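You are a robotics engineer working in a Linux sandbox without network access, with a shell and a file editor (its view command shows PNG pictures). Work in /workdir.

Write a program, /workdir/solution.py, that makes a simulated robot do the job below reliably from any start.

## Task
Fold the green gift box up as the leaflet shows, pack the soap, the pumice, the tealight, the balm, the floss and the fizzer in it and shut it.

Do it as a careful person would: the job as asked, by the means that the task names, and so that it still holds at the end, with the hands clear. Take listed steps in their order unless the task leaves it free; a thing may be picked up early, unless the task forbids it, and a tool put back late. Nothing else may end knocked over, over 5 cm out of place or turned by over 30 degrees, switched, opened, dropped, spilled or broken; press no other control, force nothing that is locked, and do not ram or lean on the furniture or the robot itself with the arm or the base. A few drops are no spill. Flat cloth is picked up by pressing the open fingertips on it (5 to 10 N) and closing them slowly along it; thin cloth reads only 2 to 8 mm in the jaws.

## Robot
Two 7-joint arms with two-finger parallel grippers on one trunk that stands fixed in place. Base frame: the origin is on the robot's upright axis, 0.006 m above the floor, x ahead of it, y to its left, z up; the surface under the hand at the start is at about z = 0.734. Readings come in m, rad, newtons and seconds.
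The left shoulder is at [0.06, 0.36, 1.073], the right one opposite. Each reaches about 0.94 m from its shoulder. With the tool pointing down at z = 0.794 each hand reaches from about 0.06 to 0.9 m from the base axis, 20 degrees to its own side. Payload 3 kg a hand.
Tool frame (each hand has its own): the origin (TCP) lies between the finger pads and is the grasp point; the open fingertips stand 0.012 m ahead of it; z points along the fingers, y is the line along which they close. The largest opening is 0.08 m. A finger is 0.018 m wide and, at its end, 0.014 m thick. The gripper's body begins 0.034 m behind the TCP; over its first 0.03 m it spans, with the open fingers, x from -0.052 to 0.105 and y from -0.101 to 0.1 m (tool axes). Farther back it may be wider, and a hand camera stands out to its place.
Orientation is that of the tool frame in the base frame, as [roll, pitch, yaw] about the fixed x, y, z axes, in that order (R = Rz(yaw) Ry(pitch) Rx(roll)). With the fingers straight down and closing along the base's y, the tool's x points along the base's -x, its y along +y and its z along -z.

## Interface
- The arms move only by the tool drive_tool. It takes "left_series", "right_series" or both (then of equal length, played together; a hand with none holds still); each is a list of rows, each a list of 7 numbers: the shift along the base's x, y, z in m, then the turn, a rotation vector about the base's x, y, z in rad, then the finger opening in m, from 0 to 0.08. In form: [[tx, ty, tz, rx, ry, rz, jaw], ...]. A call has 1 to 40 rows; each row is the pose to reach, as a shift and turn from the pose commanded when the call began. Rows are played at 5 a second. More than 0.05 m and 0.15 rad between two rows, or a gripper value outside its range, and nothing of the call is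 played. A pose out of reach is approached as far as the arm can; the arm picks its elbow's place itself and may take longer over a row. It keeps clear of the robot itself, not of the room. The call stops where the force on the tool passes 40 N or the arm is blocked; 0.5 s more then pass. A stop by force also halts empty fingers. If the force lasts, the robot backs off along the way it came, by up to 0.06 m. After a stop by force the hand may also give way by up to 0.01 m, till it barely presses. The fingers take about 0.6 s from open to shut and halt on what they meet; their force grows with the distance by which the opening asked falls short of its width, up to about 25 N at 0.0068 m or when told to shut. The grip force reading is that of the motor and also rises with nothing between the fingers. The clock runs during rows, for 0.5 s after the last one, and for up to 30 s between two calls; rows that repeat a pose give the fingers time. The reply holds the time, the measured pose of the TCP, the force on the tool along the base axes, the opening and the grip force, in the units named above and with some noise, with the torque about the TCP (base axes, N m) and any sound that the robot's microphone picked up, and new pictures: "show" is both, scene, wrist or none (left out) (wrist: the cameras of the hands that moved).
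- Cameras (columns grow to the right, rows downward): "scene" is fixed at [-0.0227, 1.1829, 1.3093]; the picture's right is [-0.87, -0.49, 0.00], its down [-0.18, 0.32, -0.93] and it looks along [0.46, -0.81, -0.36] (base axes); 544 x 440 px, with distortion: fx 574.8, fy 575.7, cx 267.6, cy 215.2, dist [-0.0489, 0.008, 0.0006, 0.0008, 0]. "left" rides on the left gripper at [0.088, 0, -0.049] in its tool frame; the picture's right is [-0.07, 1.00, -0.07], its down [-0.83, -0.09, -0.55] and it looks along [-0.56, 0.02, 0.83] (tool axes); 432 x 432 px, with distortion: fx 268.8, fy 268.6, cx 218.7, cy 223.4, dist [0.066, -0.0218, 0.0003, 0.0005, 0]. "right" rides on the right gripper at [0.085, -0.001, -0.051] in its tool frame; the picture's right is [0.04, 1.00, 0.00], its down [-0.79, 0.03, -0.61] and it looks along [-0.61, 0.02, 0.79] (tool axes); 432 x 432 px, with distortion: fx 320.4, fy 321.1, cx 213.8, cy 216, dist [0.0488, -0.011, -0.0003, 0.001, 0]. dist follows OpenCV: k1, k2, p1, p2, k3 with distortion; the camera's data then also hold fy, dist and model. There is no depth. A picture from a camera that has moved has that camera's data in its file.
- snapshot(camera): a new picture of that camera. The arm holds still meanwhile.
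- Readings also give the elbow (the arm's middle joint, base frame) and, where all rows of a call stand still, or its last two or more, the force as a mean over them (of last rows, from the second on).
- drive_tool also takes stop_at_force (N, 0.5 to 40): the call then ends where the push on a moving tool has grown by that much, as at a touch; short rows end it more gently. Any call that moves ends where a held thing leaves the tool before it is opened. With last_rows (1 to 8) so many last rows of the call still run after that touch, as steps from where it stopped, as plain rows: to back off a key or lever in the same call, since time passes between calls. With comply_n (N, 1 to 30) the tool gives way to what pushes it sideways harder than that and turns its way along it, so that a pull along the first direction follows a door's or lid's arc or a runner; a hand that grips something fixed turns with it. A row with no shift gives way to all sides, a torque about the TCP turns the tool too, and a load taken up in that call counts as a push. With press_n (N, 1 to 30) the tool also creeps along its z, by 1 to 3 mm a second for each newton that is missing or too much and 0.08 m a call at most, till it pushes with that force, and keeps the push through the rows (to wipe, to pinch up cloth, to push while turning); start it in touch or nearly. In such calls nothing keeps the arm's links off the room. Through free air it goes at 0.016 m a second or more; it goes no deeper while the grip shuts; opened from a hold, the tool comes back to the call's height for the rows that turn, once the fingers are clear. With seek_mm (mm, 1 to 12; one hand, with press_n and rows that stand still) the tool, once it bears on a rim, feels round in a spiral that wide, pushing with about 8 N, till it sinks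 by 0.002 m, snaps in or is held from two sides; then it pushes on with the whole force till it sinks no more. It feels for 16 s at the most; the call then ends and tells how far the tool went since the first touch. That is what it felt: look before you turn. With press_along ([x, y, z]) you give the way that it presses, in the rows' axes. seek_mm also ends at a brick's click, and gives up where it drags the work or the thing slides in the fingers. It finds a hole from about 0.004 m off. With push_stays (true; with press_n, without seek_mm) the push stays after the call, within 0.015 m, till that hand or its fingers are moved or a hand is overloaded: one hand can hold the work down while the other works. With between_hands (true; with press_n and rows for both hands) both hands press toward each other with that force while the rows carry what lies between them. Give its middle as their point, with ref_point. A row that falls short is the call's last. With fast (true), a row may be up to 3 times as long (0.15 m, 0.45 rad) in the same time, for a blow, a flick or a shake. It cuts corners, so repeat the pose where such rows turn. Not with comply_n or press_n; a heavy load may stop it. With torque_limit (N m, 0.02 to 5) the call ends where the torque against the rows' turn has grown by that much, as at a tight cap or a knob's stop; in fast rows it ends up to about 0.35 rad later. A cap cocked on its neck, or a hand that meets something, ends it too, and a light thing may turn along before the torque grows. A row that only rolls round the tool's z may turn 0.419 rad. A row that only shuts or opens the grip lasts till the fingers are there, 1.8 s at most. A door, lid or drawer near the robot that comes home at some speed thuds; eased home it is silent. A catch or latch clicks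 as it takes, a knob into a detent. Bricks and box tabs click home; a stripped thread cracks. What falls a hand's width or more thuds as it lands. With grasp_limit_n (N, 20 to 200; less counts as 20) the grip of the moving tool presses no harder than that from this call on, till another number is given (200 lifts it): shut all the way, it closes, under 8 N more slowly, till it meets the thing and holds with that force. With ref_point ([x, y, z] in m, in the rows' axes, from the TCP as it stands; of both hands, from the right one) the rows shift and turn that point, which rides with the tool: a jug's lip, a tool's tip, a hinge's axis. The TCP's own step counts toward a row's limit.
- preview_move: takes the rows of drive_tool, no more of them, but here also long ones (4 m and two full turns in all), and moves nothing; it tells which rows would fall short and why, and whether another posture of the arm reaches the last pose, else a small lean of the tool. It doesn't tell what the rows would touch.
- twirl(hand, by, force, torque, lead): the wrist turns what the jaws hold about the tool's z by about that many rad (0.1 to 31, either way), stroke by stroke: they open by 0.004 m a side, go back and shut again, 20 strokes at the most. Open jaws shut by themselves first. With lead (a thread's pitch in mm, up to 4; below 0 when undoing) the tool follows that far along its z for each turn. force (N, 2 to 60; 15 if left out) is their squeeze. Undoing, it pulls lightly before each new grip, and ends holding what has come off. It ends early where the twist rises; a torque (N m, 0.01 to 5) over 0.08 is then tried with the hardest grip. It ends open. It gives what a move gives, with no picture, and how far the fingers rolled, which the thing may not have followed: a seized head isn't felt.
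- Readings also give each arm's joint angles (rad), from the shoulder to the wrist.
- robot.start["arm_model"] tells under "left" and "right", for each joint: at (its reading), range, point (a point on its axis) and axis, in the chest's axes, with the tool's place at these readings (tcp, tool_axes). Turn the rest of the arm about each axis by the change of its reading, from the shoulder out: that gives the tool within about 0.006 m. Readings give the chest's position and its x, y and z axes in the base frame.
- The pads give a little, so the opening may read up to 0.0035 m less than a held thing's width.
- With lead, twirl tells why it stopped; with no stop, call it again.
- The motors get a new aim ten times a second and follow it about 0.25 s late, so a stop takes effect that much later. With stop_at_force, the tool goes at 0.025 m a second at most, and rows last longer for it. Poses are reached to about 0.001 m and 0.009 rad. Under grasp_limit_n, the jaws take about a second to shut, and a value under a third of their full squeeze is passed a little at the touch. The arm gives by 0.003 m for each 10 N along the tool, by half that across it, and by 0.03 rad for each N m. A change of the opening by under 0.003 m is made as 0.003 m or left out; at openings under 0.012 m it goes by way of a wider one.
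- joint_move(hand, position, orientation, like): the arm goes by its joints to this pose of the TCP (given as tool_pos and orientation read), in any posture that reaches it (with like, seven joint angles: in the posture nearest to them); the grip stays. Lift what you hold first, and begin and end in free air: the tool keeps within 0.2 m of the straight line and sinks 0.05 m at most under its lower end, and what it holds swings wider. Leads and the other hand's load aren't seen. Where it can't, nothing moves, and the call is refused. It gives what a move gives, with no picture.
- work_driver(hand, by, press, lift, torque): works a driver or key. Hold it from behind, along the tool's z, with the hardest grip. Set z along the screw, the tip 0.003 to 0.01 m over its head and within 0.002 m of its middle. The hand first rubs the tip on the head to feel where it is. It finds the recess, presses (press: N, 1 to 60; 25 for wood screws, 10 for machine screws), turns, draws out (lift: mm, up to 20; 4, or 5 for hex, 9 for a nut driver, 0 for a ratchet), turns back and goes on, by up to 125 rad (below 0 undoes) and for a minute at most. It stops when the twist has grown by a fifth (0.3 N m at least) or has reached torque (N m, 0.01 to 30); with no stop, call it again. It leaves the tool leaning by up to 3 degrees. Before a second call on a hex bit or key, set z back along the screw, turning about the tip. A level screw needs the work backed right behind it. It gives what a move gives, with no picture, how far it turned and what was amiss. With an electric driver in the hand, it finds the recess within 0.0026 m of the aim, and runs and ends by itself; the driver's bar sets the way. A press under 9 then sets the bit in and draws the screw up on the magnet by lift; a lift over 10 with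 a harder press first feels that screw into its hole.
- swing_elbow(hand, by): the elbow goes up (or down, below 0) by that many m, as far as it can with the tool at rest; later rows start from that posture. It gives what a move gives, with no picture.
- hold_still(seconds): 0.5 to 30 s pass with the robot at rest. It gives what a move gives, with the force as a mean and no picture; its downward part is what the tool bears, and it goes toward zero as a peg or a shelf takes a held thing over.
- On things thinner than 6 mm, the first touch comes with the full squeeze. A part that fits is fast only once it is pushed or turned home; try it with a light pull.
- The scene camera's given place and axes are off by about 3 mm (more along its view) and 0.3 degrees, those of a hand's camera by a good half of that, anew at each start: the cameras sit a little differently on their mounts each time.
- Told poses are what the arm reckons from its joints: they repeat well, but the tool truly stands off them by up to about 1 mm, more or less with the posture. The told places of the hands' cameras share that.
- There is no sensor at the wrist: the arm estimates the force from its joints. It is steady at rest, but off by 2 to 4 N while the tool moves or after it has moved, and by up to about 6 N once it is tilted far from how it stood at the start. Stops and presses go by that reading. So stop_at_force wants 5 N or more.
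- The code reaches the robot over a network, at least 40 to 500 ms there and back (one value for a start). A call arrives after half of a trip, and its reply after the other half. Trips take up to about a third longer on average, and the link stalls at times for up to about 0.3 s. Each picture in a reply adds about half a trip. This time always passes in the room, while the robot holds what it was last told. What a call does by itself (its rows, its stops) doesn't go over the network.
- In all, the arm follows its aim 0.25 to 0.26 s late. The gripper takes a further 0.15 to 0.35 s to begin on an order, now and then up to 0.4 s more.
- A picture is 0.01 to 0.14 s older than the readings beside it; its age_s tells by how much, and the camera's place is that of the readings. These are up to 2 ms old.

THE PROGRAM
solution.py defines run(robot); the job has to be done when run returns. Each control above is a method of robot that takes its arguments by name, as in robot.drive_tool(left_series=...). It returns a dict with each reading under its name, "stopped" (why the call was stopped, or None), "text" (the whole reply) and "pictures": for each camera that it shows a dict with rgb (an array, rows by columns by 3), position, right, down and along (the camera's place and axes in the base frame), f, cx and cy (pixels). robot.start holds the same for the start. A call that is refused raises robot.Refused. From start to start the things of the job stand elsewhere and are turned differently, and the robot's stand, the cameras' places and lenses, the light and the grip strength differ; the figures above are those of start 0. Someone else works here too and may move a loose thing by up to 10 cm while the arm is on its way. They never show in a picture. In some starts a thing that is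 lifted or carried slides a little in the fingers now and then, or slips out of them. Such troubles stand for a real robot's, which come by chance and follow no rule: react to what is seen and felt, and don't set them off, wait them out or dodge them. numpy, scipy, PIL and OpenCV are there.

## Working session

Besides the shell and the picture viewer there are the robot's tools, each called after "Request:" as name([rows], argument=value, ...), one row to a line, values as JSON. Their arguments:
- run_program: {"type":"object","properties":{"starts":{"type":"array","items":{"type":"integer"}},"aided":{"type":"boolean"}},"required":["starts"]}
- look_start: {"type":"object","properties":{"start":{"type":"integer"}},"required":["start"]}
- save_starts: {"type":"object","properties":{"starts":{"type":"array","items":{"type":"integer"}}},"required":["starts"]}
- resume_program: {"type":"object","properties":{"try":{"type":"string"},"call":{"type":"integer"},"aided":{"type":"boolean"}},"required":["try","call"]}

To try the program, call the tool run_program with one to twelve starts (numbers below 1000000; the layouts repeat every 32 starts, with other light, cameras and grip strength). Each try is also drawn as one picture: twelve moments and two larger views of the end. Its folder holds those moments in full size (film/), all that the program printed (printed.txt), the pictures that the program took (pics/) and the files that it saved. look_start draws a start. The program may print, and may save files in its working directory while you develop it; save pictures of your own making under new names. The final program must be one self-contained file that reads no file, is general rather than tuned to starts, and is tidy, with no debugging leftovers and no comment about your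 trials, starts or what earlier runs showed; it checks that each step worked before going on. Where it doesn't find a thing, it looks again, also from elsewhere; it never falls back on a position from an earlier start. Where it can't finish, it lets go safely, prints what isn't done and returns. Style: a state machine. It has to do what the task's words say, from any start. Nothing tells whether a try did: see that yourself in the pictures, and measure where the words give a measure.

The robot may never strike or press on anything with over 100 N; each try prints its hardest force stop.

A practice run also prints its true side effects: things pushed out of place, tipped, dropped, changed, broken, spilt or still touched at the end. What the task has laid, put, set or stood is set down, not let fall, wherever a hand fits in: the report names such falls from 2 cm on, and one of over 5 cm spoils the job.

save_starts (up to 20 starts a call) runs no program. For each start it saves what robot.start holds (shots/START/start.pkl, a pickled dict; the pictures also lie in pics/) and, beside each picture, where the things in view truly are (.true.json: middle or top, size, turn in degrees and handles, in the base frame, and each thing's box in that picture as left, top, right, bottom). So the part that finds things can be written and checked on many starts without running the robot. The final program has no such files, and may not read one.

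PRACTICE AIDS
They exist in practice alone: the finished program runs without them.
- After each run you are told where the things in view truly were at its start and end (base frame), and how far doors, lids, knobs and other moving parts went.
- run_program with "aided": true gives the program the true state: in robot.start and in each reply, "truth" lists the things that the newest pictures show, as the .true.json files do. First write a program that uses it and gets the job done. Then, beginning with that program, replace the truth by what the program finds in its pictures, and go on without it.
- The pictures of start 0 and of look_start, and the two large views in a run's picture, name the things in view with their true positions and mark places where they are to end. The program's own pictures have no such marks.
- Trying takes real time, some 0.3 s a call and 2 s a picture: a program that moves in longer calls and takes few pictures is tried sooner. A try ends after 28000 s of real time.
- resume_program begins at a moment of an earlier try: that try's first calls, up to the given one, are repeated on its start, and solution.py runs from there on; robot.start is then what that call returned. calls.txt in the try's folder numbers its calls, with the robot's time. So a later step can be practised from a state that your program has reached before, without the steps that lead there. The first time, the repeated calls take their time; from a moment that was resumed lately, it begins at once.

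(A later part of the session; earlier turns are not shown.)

Request:
resume_program(try="077_start135", call=417, aided=true)

```text
start 135: the program ran to its end; ended at 2220 s after 957 calls; force stops 2, the hardest at 62 N; side effects: none; picture: runs/080_start135/film.png
truly, at the start (base frame, m): green gift box middle [0.568, 0.012, 0.743], turned -111.0 degrees; soap middle [0.749, 0.186, 0.751], turned 145.0 degrees; green gift box inside top [0.57, 0.011, 0.745], turned -111.0 degrees; pumice middle [0.395, 0.244, 0.751], turned 177.0 degrees; tealight middle [0.528, -0.158, 0.75], turned 146.0 degrees; balm middle [0.608, -0.187, 0.751], turned -88.0 degrees; floss middle [0.455, -0.206, 0.75], turned -57.0 degrees; fizzer middle [0.449, 0.308, 0.752], turned 121.0 degrees; green gift box right back ear middle [0.606, -0.12, 0.743], turned to 0.0 degrees (shut 90.0, open 0.0); green gift box right side middle [0.529, -0.092, 0.743], turned to 0.0 degrees (shut 90.0, open 0.0); green gift box right lid wing middle [0.686, -0.14, 0.743], turned to 0.0 degrees (shut 90.0, open 0.0); green gift box right front ear middle [0.45, -0.062, 0.743], turned to 0.0 degrees (shut 90.0, open 0.0); green gift box back wall middle [0.646, -0.017, 0.743], turned to -0.0 degrees (shut 90.0, open 0.0); green gift box lid middle [0.719, -0.045, 0.743], turned to -0.0 degrees (shut 90.0, open 0.0); green gift box front wall middle [0.49, 0.041, 0.743], turned to -0.0 degrees (shut 90.0, open 0.0); green gift box wall top middle [0.469, 0.049, 0.743], turned to -0.0 degrees (shut 90.0, open 0.0)
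truly, at the end (base frame, m): green gift box middle [0.422, -0.026, 0.743], turned -65.0 degrees; soap middle [0.387, -0.014, 0.754], turned -153.0 degrees; green gift box inside top [0.424, -0.025, 0.745], turned -65.0 degrees; pumice middle [0.38, 0.028, 0.754], turned -112.0 degrees; tealight middle [0.474, -0.066, 0.753], turned 78.0 degrees; balm middle [0.42, 0.039, 0.754], turned -112.0 degrees; floss middle [0.423, -0.085, 0.753], turned -111.0 degrees; fizzer middle [0.441, -0.021, 0.755], turned 143.0 degrees; green gift box left lid wing middle [0.52, 0.126, 0.783], turned to 55.9 degrees (shut 90.0, open 0.0); green gift box right side middle [0.461, -0.109, 0.763], turned to 90.7 degrees (shut 90.0, open 0.0); green gift box lid flap middle [0.615, 0.065, 0.809], turned to 54.0 degrees (shut 90.0, open 0.0); green gift box right back ear middle [0.508, -0.062, 0.762], turned to 86.4 degrees (shut 90.0, open 0.0); green gift box left back ear middle [0.449, 0.063, 0.762], turned to 85.8 degrees (shut 90.0, open 0.0); green gift box right lid wing middle [0.602, -0.046, 0.783], turned to 56.3 degrees (shut 90.0, open 0.0); green gift box lid middle [0.563, 0.041, 0.772], turned to 16.1 degrees (shut 90.0, open 0.0); green gift box left side middle [0.383, 0.056, 0.763], turned to 90.4 degrees (shut 90.0, open 0.0)
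truly, parts that move: green gift box right back ear turns from 90 (shut) to 0 (open) degrees: 0 at the start, 0 to 98.1 on the way, 86.4 at the end; green gift box right side turns from 90 (shut) to 0 (open) degrees: 0 at the start, 0 to 92 on the way, 90.7 at the end; green gift box right lid wing turns from 90 (shut) to 0 (open) degrees: 0 at the start, 0 to 92.3 on the way, 56.3 at the end; green gift box right front ear turns from 90 (shut) to 0 (open) degrees: 0 at the start, 0 to 89.5 on the way, 89.5 at the end; green gift box back wall turns from 90 (shut) to 0 (open) degrees: -0 at the start, -0 to 69.8 on the way, 7.2 at the end; green gift box lid turns from 90 (shut) to 0 (open) degrees: -0 at the start, -0.4 to 67.9 on the way, 16.1 at the end; green gift box front wall turns from 90 (shut) to 0 (open) degrees: -0 at the start, -0 to 89.4 on the way, 89.2 at the end; green gift box wall top turns from 90 (shut) to 0 (open) degrees: -0 at the start, -0 to 93.9 on the way, 89.8 at the end
```

```bash
cd /workdir; r=$(ls runs | tail -1); echo $r; grep -v "  in:" runs/$r/log.txt | cut -c1-200; dev/d $r 446 500 | grep "0.743" | cut -c1-190 | head -24
```

```text
080_start135
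> shut_lid 417 t825shut_lid: on purpose
> check_lid 435 t880  box sup 0.64 err [ 0.2 -0.1] -0.9 at [-64. 147.] 35 ba 41 li 40/35
  box sup 0.80 err [-0.8  0.1] -1.0 at [-65. 146.] 35 ba 46 li 33/35 fl 55/57 lw 42/44 rw 42/44
> pack 444 t887  box sup 0.73 err [-0.8  0.1] -0.9 at [-65. 146.] 35 ba 43 li 38/35
  draw  F 4 3 
> pack 454 t909  box sup 0.92 err [-0.7  0.4] 0.3 at [  0. 109.] 0 ba 42 li 37/35
> shut_lid 459 t915shut_lid: stopped in row 19 (left hand): the force on the tool passed its limit at 62 N (the readings are from after the stop); the commanded pose is now the measured one
> check_lid 469 t943  box sup 0.87 err [-0.9 -0.4] 0.2 at [ -1. 115.] 1 ba 67/69 li 68/65
  box sup 0.82 err [-0.5  0.3] 0.3 at [ -1. 116.] 1 ba 69/69 li 65/65 fl 59/57 lw 42/87 rw 36/88
> pack 476 t950  box sup 0.85 err [-0.8 -0.2] 0.2 at [ -1. 115.] 1 ba 69/69 li 66/65
  saw soap 0.65 e[-26.5   1.4] -89 w-18 ((0, 2, 1), 3)
> pack 491 t982  box sup 0.83 err [-0.4 -0.8] -0.3 at [ -1. 195.] 1 ba 70/70 li 67/67
  saw soap 0.71 e[-24.1   7.3] -88 w-19 ((0, 2, 1), 3)
  saw pumi 1.00 e[-0.  -0.1] -1 w0 ((0, 1, 2), 3)
pack: the fingers find no room beside the pumice
> pack 567 t1087  box sup 0.58 err [-1.1 -0.4] 0.1 at [ -1. 217.] -3 ba 44 li 130/37
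  saw soap 1.00 e[-0.3 -0.8] 2 w0 ((0, 1, 2), 3)
pack: the fingers find no room beside the soap
> pack 586 t1117  box sup 0.54 err [-0.8 -0.9] 0.1 at [ -0. 218.] -3 ba 46 li 128/37
pack: stopped in row 6 (left hand): the force on the tool passed its limit at 43 N (the readings are from after the stop); the commanded pose is now the measured one
> pack 598 t1141  box sup 0.59 err [-0.4 -0.3] -0.5 at [-45. 201.] 4 ba 35 li 136/37
  draw  F 3 4 
> pack 613 t1167  box sup 0.54 err [-0.5  0.1] 0.2 at [ -1. 109.] 0 ba 35 li 136/37
  saw soap 0.98 e[-0.4 -0.5] 1 w-0 ((0, 1, 2), 3)
  slot [6. 2.] room 0.6
pack: the fingers find no room beside the soap
> pack 642 t1212  box sup 0.56 err [-0.3 -0.8] -0.3 at [13. 74.] -0 ba 26 li 143/28
  draw  F 12 5 
> pack 657 t1241  box sup 0.57 err [-0.7  0.2] 0.0 at [ -1. 108.] 0 ba 27 li 142/29
  saw soap 0.98 e[ 0.2 -0.8] 0 w-0 ((0, 1, 2), 3)
  slot [6. 1.] room 0.6
pack: the fingers find no room beside the soap
> pack 679 t1279  box sup 0.53 err [-1.  -0.2] 0.0 at [ -0. 108.] 0 ba 26 li 142/29
  saw soap 0.99 e[ 0.  -0.8] 0 w0 ((0, 1, 2), 3)
pack: the fingers find no room beside the soap
> pack 699 t1316  box sup 0.56 err [-1.  -0.6] 0.1 at [ -0. 108.] 0 ba 26 li 143/29
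  saw soap 0.98 e[ 0.2 -0.7] 0 w0 ((0, 1, 2), 3)
> pack 716 t1351  box sup 0.57 err [-0.4 -0.6] 0.4 at [ -7. 108.] -1 ba 25 li 144/29
  saw soap 1.00 e[ 0.4 -0.9] 2 w0 ((0, 1, 2), 3)
pack: the fingers find no room beside the soap
> pack 736 t1388  box sup 0.53 err [-0.2 -0.3] 0.4 at [ -7. 108.] -1 ba 26 li 142/29
  saw soap 1.00 e[ 0.5 -0.5] 0 w0 ((0, 1, 2), 3)
> pack 749 t1411  box sup 0.53 err [-0.3 -0.4] 0.4 at [ -7. 108.] -1 ba 26 li 143/29
  saw fizz 1.00 e[-0.5 -1. ] w1 ((0, 1, 2), 3)
  slot [6. 5.] room 0.7
pack: the fingers find no room beside the fizzer
> pack 769 t1452  box sup 0.54 err [-0.  -0.6] 0.5 at [ -7. 108.] -1 ba 26 li 143/29
  saw fizz 1.00 e[-0.4 -1. ] w1 ((0, 1, 2), 3)
  slot [6. 5.] room 0.8
pack: the fingers find no room beside the fizzer
> pack 790 t1490  box sup 0.55 err [-0.1 -0.6] 0.4 at [ -7. 108.] -1 ba 26 li 143/29
  saw pumi 0.87 e[0.1 0.2] 2 w1 ((0, 1, 2), 3)
> pack 807 t1526  box sup 0.56 err [-1.4  0.1] -0.4 at [ 15. 122.] 8 ba 26 li 143/29
pack: the pumice is not to be seen
> pack 836 t1574  box sup 0.59 err [-1.1 -0.3] -0.4 at [ 15. 123.] 8 ba 26 li 143/29
  saw pumi 0.93 e[ 72.7 -57.9] 71 w3 ((0, 1, 2), 3)
> pack 857 t1612  box sup 0.58 err [-1.4 -0.1] -0.3 at [ 15. 122.] 8 ba 26 li 143/29
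  saw pumi 0.81 e[ 50.1 -55.9] 7 w4 ((0, 1, 2), 3)
  slot [46.  4.] room 5.3
pack: the fingers find no room beside the pumice
> pack 877 t1652  box sup 0.57 err [-1.3 -0.2] -0.4 at [ 15. 122.] 8 ba 26 li 143/29
  saw pumi 0.88 e[ 48.9 -62.3] 69 w3 ((0, 1, 2), 3)
  slot [46.  4.] room 5.6
pack: the fingers find no room beside the pumice
> pack 897 t1691  box sup 0.57 err [-1.1 -0.2] -0.4 at [ 15. 123.] 8 ba 26 li 143/29
  saw pumi 0.81 e[ 48.5 -57. ] 16 w4 ((0, 1, 2), 3)
pack: the fingers find no room beside the pumice
> pack 917 t1728  box sup 0.52 err [-1.2  0.1] -0.4 at [ 15. 122.] 8 ba 26 li 142/29
  saw pumi 0.87 e[ 48.5 -61.5] 70 w3 ((0, 1, 2), 3)
pack: the fingers find no room beside the pumice
> pack 937 t1766  box sup 0.58 err [-1.1 -0.2] -0.4 at [ 15. 123.] 8 ba 26 li 143/29
  saw pumi 0.84 e[ 49.2 -58.5] 17 w4 ((0, 1, 2), 3)
> pack 950 t1789  box sup 0.55 err [-0.9 -0.1] -0.3 at [ 15. 123.] 8 ba 26 li 143/29
> shut_lid 956 t1801  tuck_flap -1 F 3 6 
  press_lid -1 F 2 4 
> check_lid 969 t1830check_lid: the box doesn't look as it should
> check_lid 1007 t1873check_lid: the box doesn't look as it should
> check_lid 1043 t1908check_lid: the box doesn't look as it should
> check_lid 1079 t1940check_lid: the box doesn't look as it should
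> check_lid 1116 t1973check_lid: the box doesn't look as it should
> check_lid 1152 t2007check_lid: the box doesn't look as it should
> check_lid 1188 t2041check_lid: the box doesn't look as it should
> check_lid 1225 t2080check_lid: the box doesn't look as it should
> check_lid 1261 t2113check_lid: the box doesn't look as it should
> check_lid 1297 t2146check_lid: the box doesn't look as it should
> check_lid 1334 t2183check_lid: the box doesn't look as it should
Could not check lid. Not done: shut the box.
end 1374 2220 cpu 93
449 g 8 |[ 0.2 -0.1 0.6] F[2 0 0] w30.4 |[-0.2 0.5 0.3] F[ 1 2 -2] w79.6 lfe90 to88 fr89 in91 ls89 lbe86 rs89 lw44 [0.502, 0.077, 0.743] -49.0 0
450 g 8 |[ 0.3 -0.1 -0.3] F[ 1 -1 1] w30.4 |[-0.3 0.4 0.4] F[ 2 1 -2] w79.6 lfe90 to88 in91 fr89 ls89 lbe86 ba44 lw44 [0.502, 0.077, 0.743] -49.0 0
451 g 8 |[ 0.4 0.1 -0.1] F[ 1 -1 1] w9.0 |[-0.1 0.5 0.3] F[ 2 1 -2] w79.6 lfe90 to87 in94 fr89 ls89 lbe86 ba44 lw44 [0.503, 0.077, 0.743] -50.0 0
452 g 8 |[0.7 0.4 0.1] F[2 0 3] w9.0 |[-0.2 0.2 0.2] F[ 1 1 -1] w79.6 lfe90 to87 in94 fr89 ls89 lbe86 ba44 lw44 [0.471, 0.009, 0.743] -85.0 0
453 g 8 |[0.6 0.2 0.2] F[2 0 2] w30.0 |[-0.2 0.3 0.2] F[ 1 0 -1] w79.6 lfe90 to86 in93 fr89 ls89 lbe86 ba44 lw44 [0.471, 0.009, 0.743] -85.0 0
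454 g 8 |[ 0.5 0.4 -0.4] F[1 0 0] w30.0 |[-0.1 0.3 0.1] F[ 1 1 -2] w79.6 lfe90 to86 in93 fr89 ls89 lbe86 lw44 ba44 [0.471, 0.009, 0.743] -85.0 0
461 g 8 |[ 0.4 -0.2 -0.3] F[2 0 1] w65.6 |[-0.7 0.4 -0.5] F[ 1 2 -2] w0.0 to86 in93 fr89 lw44 fl57 rs89 li35 ls89 rbe87 lbe86 [0.471, 0.009, 0.743] -85.0 0
462 g 8 |[-0.1 -0.1 0.1] F[ 2 -1 1] w65.6 |[0.1 0.4 9.8] F[ 2 -1 27] w0.0 to90 in89 fr89 lw44 fl57 rs89 li35 ls89 rbe87 ba44 [0.471, 0.009, 0.743] -85.0 0
463 g 8 |[-0.8 0. 1. ] F[1 0 2] w65.8 |[0. 0.5 9.7] F[ 2 0 26] w0.0 to91 in88 fr89 lw52 fl58 lfe90 rs89 li65 [0.471, 0.009, 0.743] -85.0 0
464 g 8 |[0.1 0.2 1.1] F[1 0 2] w65.8 |[-0.2 -0.7 -0.4] F[ 1 0 -2] w0.0 rw48 lw52 fl58 rs89 li65 rbe87 ls89 lbe86 [0.471, 0.009, 0.743] -84.0 0
```

```bash
cd /workdir && ls && ls src dev && wc -l src/*.py && cat src/g_job.py
```

```text
dev
pics
runs
shots
solution.py
src
start0
dev:
__pycache__
air.py
bak069
col.py
cov.py
d
drops
e103.py
e88.py
e90.py
ed.py
evb.py
evb2.py
evf.py
evflap.py
evlid.py
evs.py
evs2.py
exp1.py
exp2.py
exp3.py
f
gal.py
geo.py
k1.py
k2.py
k3.py
k4.py
k5.py
k6.py
k7.py
k8.py
k9.py
kin.py
l
lay.py
lay2.py
lay32.py
lib0.py
lib1.py
main.py
man.py
mk
mont.py
o1.py
o2.py
ortho.py
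ov.py
p_.py
pics.py
s
shim.py
sim.py
st.py
st2.py
st3.py
st4.py
st5.py
t1.py
t2.py
t3.py
t40.py
use
v1.py
v10.py
v11.py
v2.py
v3.py
v4.py
v5.py
v6.py
v7.py
v8.py
v9.py
vis0.py

src:
a_geometry.py
b_box.py
c_things.py
d_arms.py
e_strokes.py
f_handling.py
g_job.py
  227 src/a_geometry.py
  230 src/b_box.py
  168 src/c_things.py
  120 src/d_arms.py
  283 src/e_strokes.py
  111 src/f_handling.py
  479 src/g_job.py
 1618 total
# ---------------------------------------------------------------- the job

SURVEY = ((340, 450, 450, 450), (600, 450, 720, 450), (640, 300, 850, 330),     # the left camera's x and y,
          (640, 160, 850, 70), (560, 160, 640, 130), (450, 160, 460, 160))      # and the x and y that it faces
OVER_EDGE, ON_TABLE, TURNING = 25, 108, 140     # how far behind the table's edge the box is worked on
SIDES = ('left side', 'right side')
EARS = ('left front ear', 'left back ear', 'right front ear', 'right back ear')
FRONT = ('front', 'top', 'inner')
HINGES, WINGS = ('back', 'lid'), ('left wing', 'right wing')
LID = (*HINGES, *WINGS, 'flap')


class Job:
    """The state machine. A state looks, does what is still to do and returns the state to go on with."""

    def __init__(self, robot):
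        self.arms, self.tries = Arms(robot), Counter()
        self.table, self.edge, self.edge_range, self.first_views = 736.0, None, None, []
        self.box, self.unchanged = None, []     # the box as it should be, and as it may be if the last stroke failed
        self.things, self.fallen, self.failed_grips = {}, set(), []
        self.to_do = ['fold the box', 'pack the things', 'shut the box']

    def run(self):
        state = self.find_box
        try:
            while state:
                try:
                    state = state()
                except Trouble as trouble:
                    print(f'{state.__name__}: {trouble}')
                    self.let_go()
                    self.insist(state.__name__.replace('_', ' '), 24 if state == self.pack else 10)
                    state = self.check_lid if state == self.shut_lid else state
        except GiveUp as reason:
            self.let_go()
            print(f"Could not {reason}. Not done: {', '.join(self.to_do)}.")

    def may_try(self, what, times):
        self.tries[what] += 1
        return self.tries[what] <= times

    def insist(self, what, times):
        if not self.may_try(what, times):
            raise GiveUp(what)

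    def expect(self, folds):
        """Note what the next stroke is to bring about; gives the box as it is before that."""
        sprung_back = self.box.folded({name: 0.6 * angle for name, angle in folds.items()})
        self.unchanged, self.box = [self.box] + [sprung_back] * bool(folds), self.box.folded(folds)
        return self.unchanged[0]

    # -- states

    def find_box(self):
        self.first_views = self.survey()
        blank = Box((0, 0, self.table), 0).found_in(self.first_views)
        if blank is None:
            raise Trouble('the flat box is not to be seen')
        self.box = blank.snapped(self.first_views, z_spread=30)
        self.edge_range, self.table = [200, self.box.origin[0]], self.box.origin[2]
        del self.tries['feel for the edge']
        return self.feel_table

    def feel_table(self):
        """Feel for table just behind the edge that was seen, and for air just before it."""
        if not self.may_try('feel for the edge', 3):
            return self.find_box
        self.edge = find_table_edge([self.first_views[:2], self.first_views[2:]], self.table, *self.edge_range)
        self.note_survey(self.first_views)

        def room(k, x):
            point = self.edge.point(k * x, -5)[None]
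            return min(room_among(self.things.values(), point), self.box.distance(point)[0], 45) - abs(x - 170) / 100

        spots = {k: max(range(120, 380, 10), key=lambda x: room(k, x)) for k in SIDE}

        def touches(y, *depths):
            self.arms.travel({k: self.edge.side(k, x, y, 25) for k, x in spots.items()}, self.table + 60)
            self.arms.go({k: self.edge.side(k, x, y, 10) for k, x in spots.items()}, 6)
            for depth in depths:
                self.arms.go({k: self.edge.side(k, x, y, -depth) for k, x in spots.items()}, 2, wait=1)
                if max(map(self.arms.held_up, SIDE)) > 3.5:
                    break
            return [self.arms.held_up(k) > 1.5 for k in SIDE]

        if not all(touches(-5, 3, 6, 9, 12)):
            self.edge_range[0] = self.edge.origin[0] + 4
            raise Trouble("the table's edge is farther than it looked")
        self.table = self.edge.origin[2] = self.box.origin[2] = np.mean([self.arms.measured(k)[2] for k in SIDE]) - TIP
        if any(touches(-24, 5)):
            self.edge_range[1] = self.edge.origin[0] - 4
            raise Trouble("the table's edge is nearer than it looked")
        return self.check_cameras

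    def check_cameras(self):
        self.hover(ELBOWS_UP)
        views = self.arms.look()
        blank = self.box.fitted(views)
        earlier = self.first_views if np.linalg.norm(blank.origin - self.box.origin) < 7 else self.survey()
        self.arms.camera_errors = camera_errors(blank, earlier + views)
        return self.check_hands

    def check_hands(self):
        self.hover(ELBOWS_UP)
        self.see_box(())
        self.hover(ELBOWS_WIDE)
        for k, view in zip(SIDE, self.arms.look()):
            self.arms.correct(k, hand_error(self.box, view))
        return self.raise_sides

    def raise_sides(self):
        self.see_box([name for name in SIDES + EARS if self.box.folds[name]])
        for k, side in SIDE.items():
            step = f'raise the {side} side'
            if self.box.folds[f'{side} side'] < (84, 80, 76, 65)[self.tries[step]]:
                if self.is_ready(OVER_EDGE, k, slack=1):
                    self.insist(step, 3)
                    box = self.expect({f'{side} side': 92, f'{side} front ear': -33, f'{side} back ear': -33})
                    raise_side(self.arms, box, k, 9 * self.tries[step])
                return self.raise_sides
        return self.turn_ears

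    def turn_ears(self):
        self.see_box(SIDES + EARS)
        for k, side in reversed(SIDE.items()):
            ears = {end: name for end, name in ((-1, f'{side} front ear'), (1, f'{side} back ear'))
                    if self.box.folds[name] < 62}
            if ears:
                if self.is_ready(ON_TABLE, k):
                    self.insist(f'turn the {side} ears in', 3)
                    fold_ears(self.arms, self.expect(dict.fromkeys(ears.values(), 85)), k, list(ears))
                return self.turn_ears
        self.slide_box(ON_TABLE, -1)    # taking it between the hands stands the sides straight again
        return self.fold_front

    def fold_front(self):
        self.see_box(SIDES + FRONT if self.box.folds['front'] else SIDES)
        step, rolled = 'fold the front wall and seat its tabs', self.box.folds['front'] > 80
        if rolled and ('click' in self.arms.sounds or not self.may_try('press the tabs again', 2)):
            self.box = self.box.folded(dict.fromkeys(FRONT + SIDES + ('left front ear', 'right front ear'), 90))
            return self.crease_lid
        if self.is_ready(ON_TABLE, -1):
            self.insist(step, 6)
            box, self.arms.sounds = self.expect(dict.fromkeys(FRONT, 90)), ''
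            (straddle_front if rolled else roll_front)(self.arms, box, -1)
            lock_front(self.arms, box, -1)
        return self.fold_front

    def crease_lid(self):
        if self.box.folds['flap']:
            self.see_box(LID, lift=50)
        else:
            self.see_box(HINGES + WINGS if self.box.folds['back'] else ())
        nearer = self.hand_for(self.box.point(0, 220))
        for k, name in ((1, 'right wing'), (-1, 'left wing'), (nearer, 'flap')):
            if self.box.folds[name] < 30:
                if self.is_ready(ON_TABLE):
                    self.insist(f'crease the {name}', 3)
                    box = self.expect({name: 56, 'back': 33 if name == 'flap' else 44})
                    (crease_flap if name == 'flap' else crease_wing)(self.arms, box, k)
                return self.crease_lid
        self.to_do = ['pack the things', 'shut the box']
        return self.pack

    def pack(self):
        contents = self.see_contents(self.see_box(HINGES))
        if not self.is_ready(ON_TABLE, slack=5):
            return self.pack
        fallen_in = [name for name in self.fallen if is_inside(self.box, self.things[name].place)]
        for name in [*fallen_in, *KINDS]:
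            if name not in contents or not self.lies_well(contents[name]) and self.may_try(f'tidy the {name}', 2):
                self.insist(f'pack the {name}', 10)
                self.hover(ELBOWS_UP)
                thing = self.see_thing(name)
                if not self.lies_well(thing) or name in self.fallen and self.may_try(f'lay the {name} anew', 4):
                    self.move_thing(thing, [], into_box=True)
                else:
                    self.fallen.discard(name)
                return self.pack
        self.to_do = ['shut the box']
        return self.shut_lid

    def shut_lid(self):
        self.insist('shut the lid', 5)
        self.hover(ELBOWS_WIDE)
        box = self.expect(dict.fromkeys(LID, 90))
        k = 1 if (wrap(box.yaw + 90) > 0) == (box.origin[0] > 500) else -1     # so that the other arm has room
        if box.lid_turn() < 150:
            lower_lid(self.arms, box, k)
        else:
            self.arms.go({k: at_front(box, k, -110, 115)})
        tuck_flap(self.arms, box, k)
        press_lid(self.arms, box, k)
        return self.check_lid

    def check_lid(self):
        views = self.see_box(HINGES)
        if self.box.lid_turn() < 150:
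            self.see_box(LID, lift=50)
            return self.pack
        shut = self.box.folded(dict.fromkeys(LID, 90))
        left_out = any(shut.folded({name: 10}).cover(views) > shut.cover(views) for name in (*WINGS, 'flap'))
        if left_out or self.box.lid_turn() < 176:
            return self.shut_lid
        print('The box is folded, packed and shut.')
        return None

    # -- looking

    def survey(self):
        """Views of the whole table; each survey is taken from a little elsewhere."""
        self.tries['survey'] += 1
        aside = 40 * ((self.tries['survey'] - 1) % 3)
        self.arms.go({k: raised(q, self.table + 330) for k, q in self.arms.aim.items()})
        views = []
        for x, y, to_x, to_y in SURVEY:
            self.arms.go({k: self.arms.facing(k, (x, -k * (y + aside), self.table + 410), (to_x, -k * to_y, self.table))
                          for k in SIDE}, 45)
            views += self.arms.look()
        return views

    def hover(self, postures=None, lift=0):
        """Bring both hands to where their cameras see the box from either side; lifted, they see all of the lid."""
        x, y, _ = self.edge.local(self.box.point(0, 50 + 0.7 * lift))
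        frame = Frame(self.edge.point(x, max(y, 75)), self.edge.yaw)
        self.arms.settle({k: leaned(k, frame.side(k, 110, 0, 195 + lift, 0, 80), frame.origin) for k in SIDE},
                         self.table + 110, postures)

    def see_box(self, names, lift=0):
        """Look at the box, and update its place and the named creases."""
        for attempt in range(4):
            self.hover(lift=60 if attempt == 2 else lift)
            views = self.arms.look()
            box = self.box.fitted(views, names)
            box = max([box] + [other.fitted(views, names) for other in self.unchanged], key=lambda b: b.merit(views))
            if box.support(views) > 0.4:
                moved, self.box, self.unchanged = np.linalg.norm(box.origin - self.box.origin), box, []
                if moved < 30:
                    return views
            elif attempt == 2:
                self.hover(ELBOWS_UP)
                self.box = self.box.found_in(self.survey()) or self.box
        raise Trouble("the box doesn't look as it should")

    def is_on_table(self, places):
        depth = self.edge.local(places)[..., 1]
        return (depth > 0) & (depth < 520) & (np.linalg.norm(places[..., :2], axis=-1) < 980)

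    def note(self, found):
        """Note where these things lie on the table, unless an overturned thing may have been taken for them."""
        for name, thing in found.items():
            packed = name not in self.fallen and is_inside(self.box, self.things.get(name, thing).place)
            if not packed and room_among([other for other in self.others(thing) if other.plain], thing.place[None]) > 0:
                self.things[name] = thing

    def note_survey(self, views, wanted=None):
        """Note the things in these views; a fallen one that is wanted may be known by its outline alone."""
        middles = [view.eye + view.axes[:, 2] * (self.table - view.eye[2]) / view.axes[2, 2] for view in views]
        patches = [Patch(view, middle, 300) for view, middle in zip(views, middles)]
        found = find_things(patches, self.is_on_table)
        self.note(found)
        if wanted in self.fallen - set(found):
            others = self.others(self.things[wanted])
            allowed = [self.is_on_table(patch.places) & patch.is_free(others) for patch in patches]
            match = best_match(wanted, patches, allowed, FACES[0])
            if match.score > GOOD_OUTLINE:
                self.things[wanted] = match

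    def see_contents(self, views):
        """The things that lie in the box, less those that fell and want a closer look."""
        found = find_things([Patch(view, self.box.point(0, 10, 3), 120) for view in views],
                            lambda places: is_inside(self.box, places))
        found |= {name: thing for name, thing in self.things.items() if thing.plain and is_inside(self.box, thing.place)}
        contents = {name: thing.snapped(views, self.things.get(name, thing).scale)
                    for name, thing in found.items() if name not in self.fallen}
        self.things.update(contents)
        return contents

    def others(self, thing):
        return [other for other in self.things.values() if other.name != thing.name]

    def lies_well(self, thing):
        """Whether the thing lies flat on the box's floor and leaves room for the lid."""
        return thing.flat and thing.place[2] < self.table + 6 and room_for_lid(self.box, thing.outline()[0]) > -2

    def hand_for(self, place):
        return min(SIDE, key=lambda k: np.linalg.norm(from_shoulder(k, place)))

    def reach(self, k, q):
        """Bring one hand to this pose, while the other one stands clear."""
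        self.arms.travel({k: q, -k: self.edge.side(-k, 400, 150, 195, 0, 80)}, self.table + 135)

    def look_down(self, place, aside=0):
        k = self.hand_for(place)
        q = pose((place[0], place[1] - k * aside, self.table + 215), 180 + 90 * k, -20, 0, 80, self.arms.mounts[k][0])
        self.reach(k, leaned(k, q, place))
        return self.arms.look([k])[0]

    def see_near(self, last):
        """The thing as it now lies near its last known place, or None."""
        floor = vec(*last.place[:2], self.table + 3 * is_inside(self.box, last.place))
        views = [self.look_down(floor)]
        if last.name in self.fallen or last.plain or is_inside(self.box, floor):
            views.append(self.look_down(floor, 90))
            return (find_fallen(last.name, views, floor, self.others(last))
                    or find_fallen(last.name, views[::-1], floor, self.others(last)))
        found = find_things([Patch(views[0], floor, 150)], self.is_on_table)
        self.note(found)
        return found[last.name].snapped(views) if last.name in found else None

    def see_thing(self, name):
        """Where the thing lies now: where it was last seen, or wherever a new survey shows it."""
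        for _ in range(4):
            last = self.things.get(name)
            thing = last and self.see_near(last)
            if not thing or not self.is_on_table(thing.place):
                self.fallen |= {name} & set(self.things)
                self.note_survey(self.survey(), name)
                continue
            self.things[name] = thing
            if np.linalg.norm((thing.place - last.place)[:2]) < 30:
                return thing
        raise Trouble(f'the {name} is not to be seen')

    # -- making room

    def stand(self, depth, k):
        """Where the box is to stand: square to the edge, within reach and not too near the shoulder on side k."""
        aside = next((x for x in range(0, 70, 5)
                      if not k or np.linalg.norm(from_shoulder(k, self.edge.point(k * (240 - x), -30))) > 305), 70)
        return Frame(self.edge.point(-k * aside, min(depth, max(85, 580 - self.edge.origin[0]))), self.edge.yaw)

    def is_ready(self, depth, k=0, slack=2):
        """Whether the box and the arms are ready for a stroke of hand k; if not, takes a step toward that."""
        x, y, _ = self.stand(depth, k).local(self.box.origin)
        slack *= max(1, self.tries['slide the box into place'] / 3)
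        if abs(x) > 12 * slack or abs(y) > 5 * slack or abs(wrap(self.box.yaw - self.edge.yaw)) > 2.5 * slack:
            self.slide_box(depth, k)
            return False
        del self.tries['slide the box into place']
        self.hover(ELBOWS_WIDE)
        return True

    def slide_box(self, depth, k):
        """Clear the way and slide the box toward its stand; large turns are made in steps, well on the table."""
        turn = wrap(self.box.yaw + 90)
        goal = self.stand(depth if abs(turn) < 50 else ON_TABLE, k)
        if abs(turn) > 100:
            goal = Frame(self.edge.point(0, TURNING), -90 + 90 * np.sign(turn))
        way = [self.box.toward(goal, share) for share in np.linspace(0, 1, 11)]
        if not self.clear(way):
            self.insist('slide the box into place', 9)
            self.hover(ELBOWS_WIDE)
            if self.may_try('feel beside the box', 1):
                feel_beside(self.arms, self.box)
            box, self.box = self.expect({}), Box(way[-1].origin, way[-1].yaw, self.box.folds)
            (draw if box.lid_turn() > 15 else slide)(self.arms, box, way)

    def room_from_work(self, places, way):
        """How far these places lie outside of where the hands work and where the box is to slide."""
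        x, y, _ = self.edge.local(places).T
        left, right = (self.edge.local(self.stand(0, k).origin)[0] for k in (1, -1))
        rooms = [np.max([0.6 * left - 245 - x, x - 0.6 * right - 245, y - 400], 0)]
        for frame in way:
            x, y, _ = frame.local(places).T
            rooms += [Box(frame.origin, frame.yaw, self.box.folds).distance(places) - 42,
                      np.hypot(abs(x) - 145, y - 25) - 62]
        return np.min(rooms, 0)

    def clear(self, way):
        """Put aside the things that lie in the way; tells whether there were any."""
        while len(self.things) < len(KINDS) and self.may_try('find all the things', 2):
            self.note_survey(self.survey())
        in_the_way = [thing for thing in self.things.values()
                      if not is_inside(self.box, thing.place) and self.room_from_work(thing.place, way) < 0]
        if in_the_way:
            self.hover(ELBOWS_UP)
        for thing in sorted(in_the_way, key=lambda thing: thing.place[0]):
            self.insist(f'put the {thing.name} aside', 6)
            self.move_thing(self.see_thing(thing.name), way)
        return bool(in_the_way)

    def free_place(self, k, thing, others, way):
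        places = np.array([self.edge.point(k * x, y) for x in range(260, 580, 15) for y in range(80, 340, 15)])
        ends = [-400, 400] + [other.place[1] for other in self.things.values()]
        rooms = [self.room_from_work(places, way) - 20, (room_among(others, places[:, None]) - 70) / 2,
                 REACH - 60 - np.array([np.linalg.norm(from_shoulder(k, place)) for place in places]),
                 places[:, 1] - min(ends), max(ends) - places[:, 1]]
        return places[np.argmax(np.minimum(rooms, 0).sum(0) - np.linalg.norm(places - thing.place, axis=1) / 30)]

    # -- carrying

    def move_thing(self, thing, way, into_box=False):
        """Carry the thing into the box, or else to a free place from which it can be packed."""
        k, others = self.hand_for(thing.place), self.others(thing)
        grip = choose_grip(k, thing, others, self.box, self.failed_grips) if thing.flat else None
        if grip is None:
            return self.set_free(k, thing)
        across = thing.round or abs(wrap(grip[3] - thing.yaw, 180)) < 10
        if into_box and across and np.abs(grip[4:6]).max() < 1:
            laid = choose_slot(thing, [other for other in others if is_inside(self.box, other.place)], self.box)
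            goal = pose(laid.place + (0, 0, GRIP_HEIGHT), 180 + 22 * k + wrap(laid.yaw - 22 * k, 180))
        else:
            laid = replace(thing, place=self.free_place(k, thing, others, way))
            goal = opened(shifted(grip, laid.place - thing.place), 0)
        self.take(k, thing, grip)
        return self.carry(k, laid, goal)

    def set_free(self, k, thing):
        """Nudge a thing that stands on its edge or lies in a corner toward where it has the most room."""
        def room(way):
            place = (thing.place + way)[None]
            walls = (room_for_lid(self.box, place) if is_inside(self.box, thing.place) else
                     min(self.box.distance(place)[0], self.edge.local(place)[0, 1]))
            return min(walls, 60) + min(room_among(self.others(thing), place), 30) / 2

        way = max((rz(thing.yaw + turn)[:, 1] * 28 for turn in range(0, 360, 45 if thing.flat else 180)), key=room)
        above = thing.place + (0, 0, thing.size[2] + 18) + 2 * unit(way)
        self.reach(k, leaned(k, pose(above, 180 + 45 * k + wrap(thing.yaw + 90 - 45 * k, 180)), above))
        self.fallen.add(thing.name)
        nudge(self.arms, k, way, not thing.flat)

    def take(self, k, thing, grip):
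        self.reach(k, shifted(grip, (0, 0, 55)))
        patch = Patch(self.arms.look([k])[0], thing.place, 70)
        near = np.linalg.norm(patch.places - thing.place, axis=2) < 9
        if (patch.search(thing.name, near, thing.face if thing.plain else None).score < 0.3
                and self.may_try(f'look again for the {thing.name}', 3)):
            raise Trouble(f'the {thing.name} is no longer under the hand')
        self.failed_grips.append(grip)
        with suppress(Trouble):
            self.arms.go({k: grip}, 5, stop_at_force=12)
        if np.linalg.norm((self.arms.aim[k] - grip)[:3]) > 5:
            raise Trouble(f'the fingers find no room beside the {thing.name}')
        grip = self.arms.aim[k]
        self.arms.go({k: opened(grip, 0)}, wait=3, grasp_limit_n=20)
        if abs(self.arms.measured(k)[6] + 1 - width_of(thing, grip[3])) > 6:
            self.arms.go({k: grip}, wait=2)
            raise Trouble(f'the {thing.name} is not in the grip as it should be')
        self.arms.load = k, thing, opened(self.failed_grips.pop(), 0)

    def carry(self, k, laid, goal):
        """Carry what the hand holds to where it is to lie, and set it down there."""
        start, lead = opened(self.arms.aim[k], 0), goal[:3] - laid.place
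        self.arms.go({k: [np.r_[point + lead, start[3:]] for point in lift_way(self.box, k, start[:3] - lead)]
                      + [np.r_[point + lead, goal[3:]] for point in lift_way(self.box, k, laid.place)[::-1]]}, 24)
        set_down(self.arms, k, goal, 5 if is_inside(self.box, laid.place) else 16)
        self.things[laid.name], self.arms.load = laid, None
        self.fallen.discard(laid.name)
        self.arms.go({k: shifted(self.arms.aim[k], (0, 0, 60))}, 15, grasp_limit_n=200)

    def let_go(self):
        """Put back what is carried, open the hands and draw them clear."""
        if self.arms.load:
            k, thing, grip = self.arms.load
            with suppress(Trouble):
                self.arms.go({k: opened(self.arms.aim[k], 0)}, wait=3)
                if self.arms.measured(k)[6] > 10:
                    self.carry(k, thing, grip)
        if self.arms.load:
            if self.arms.measured(k)[6] > 10:
                with suppress(Trouble):
                    self.arms.go({k: shifted(self.arms.aim[k], (0, 0, -55))}, 5, stop_at_force=8)
            self.things[thing.name] = replace(thing, place=vec(*self.arms.aim[k][:2], self.table))
            self.fallen.add(thing.name)
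            self.arms.load = None
        for k in SIDE:
            with suppress(Trouble):
                q = opened(self.arms.aim[k], max(25, self.arms.measured(k)[6] + 4))
                self.arms.go({k: q}, wait=3, grasp_limit_n=200)
        for k in SIDE:
            with suppress(Trouble):
                q = self.arms.aim[k]
                back = shifted(q, -40 * axes(q)[:, 2] * (q[2] < self.table + 170))
                self.arms.go({k: [back, raised(back, self.table + 170)]}, 10)


def run(robot):
    Job(robot).run()
```

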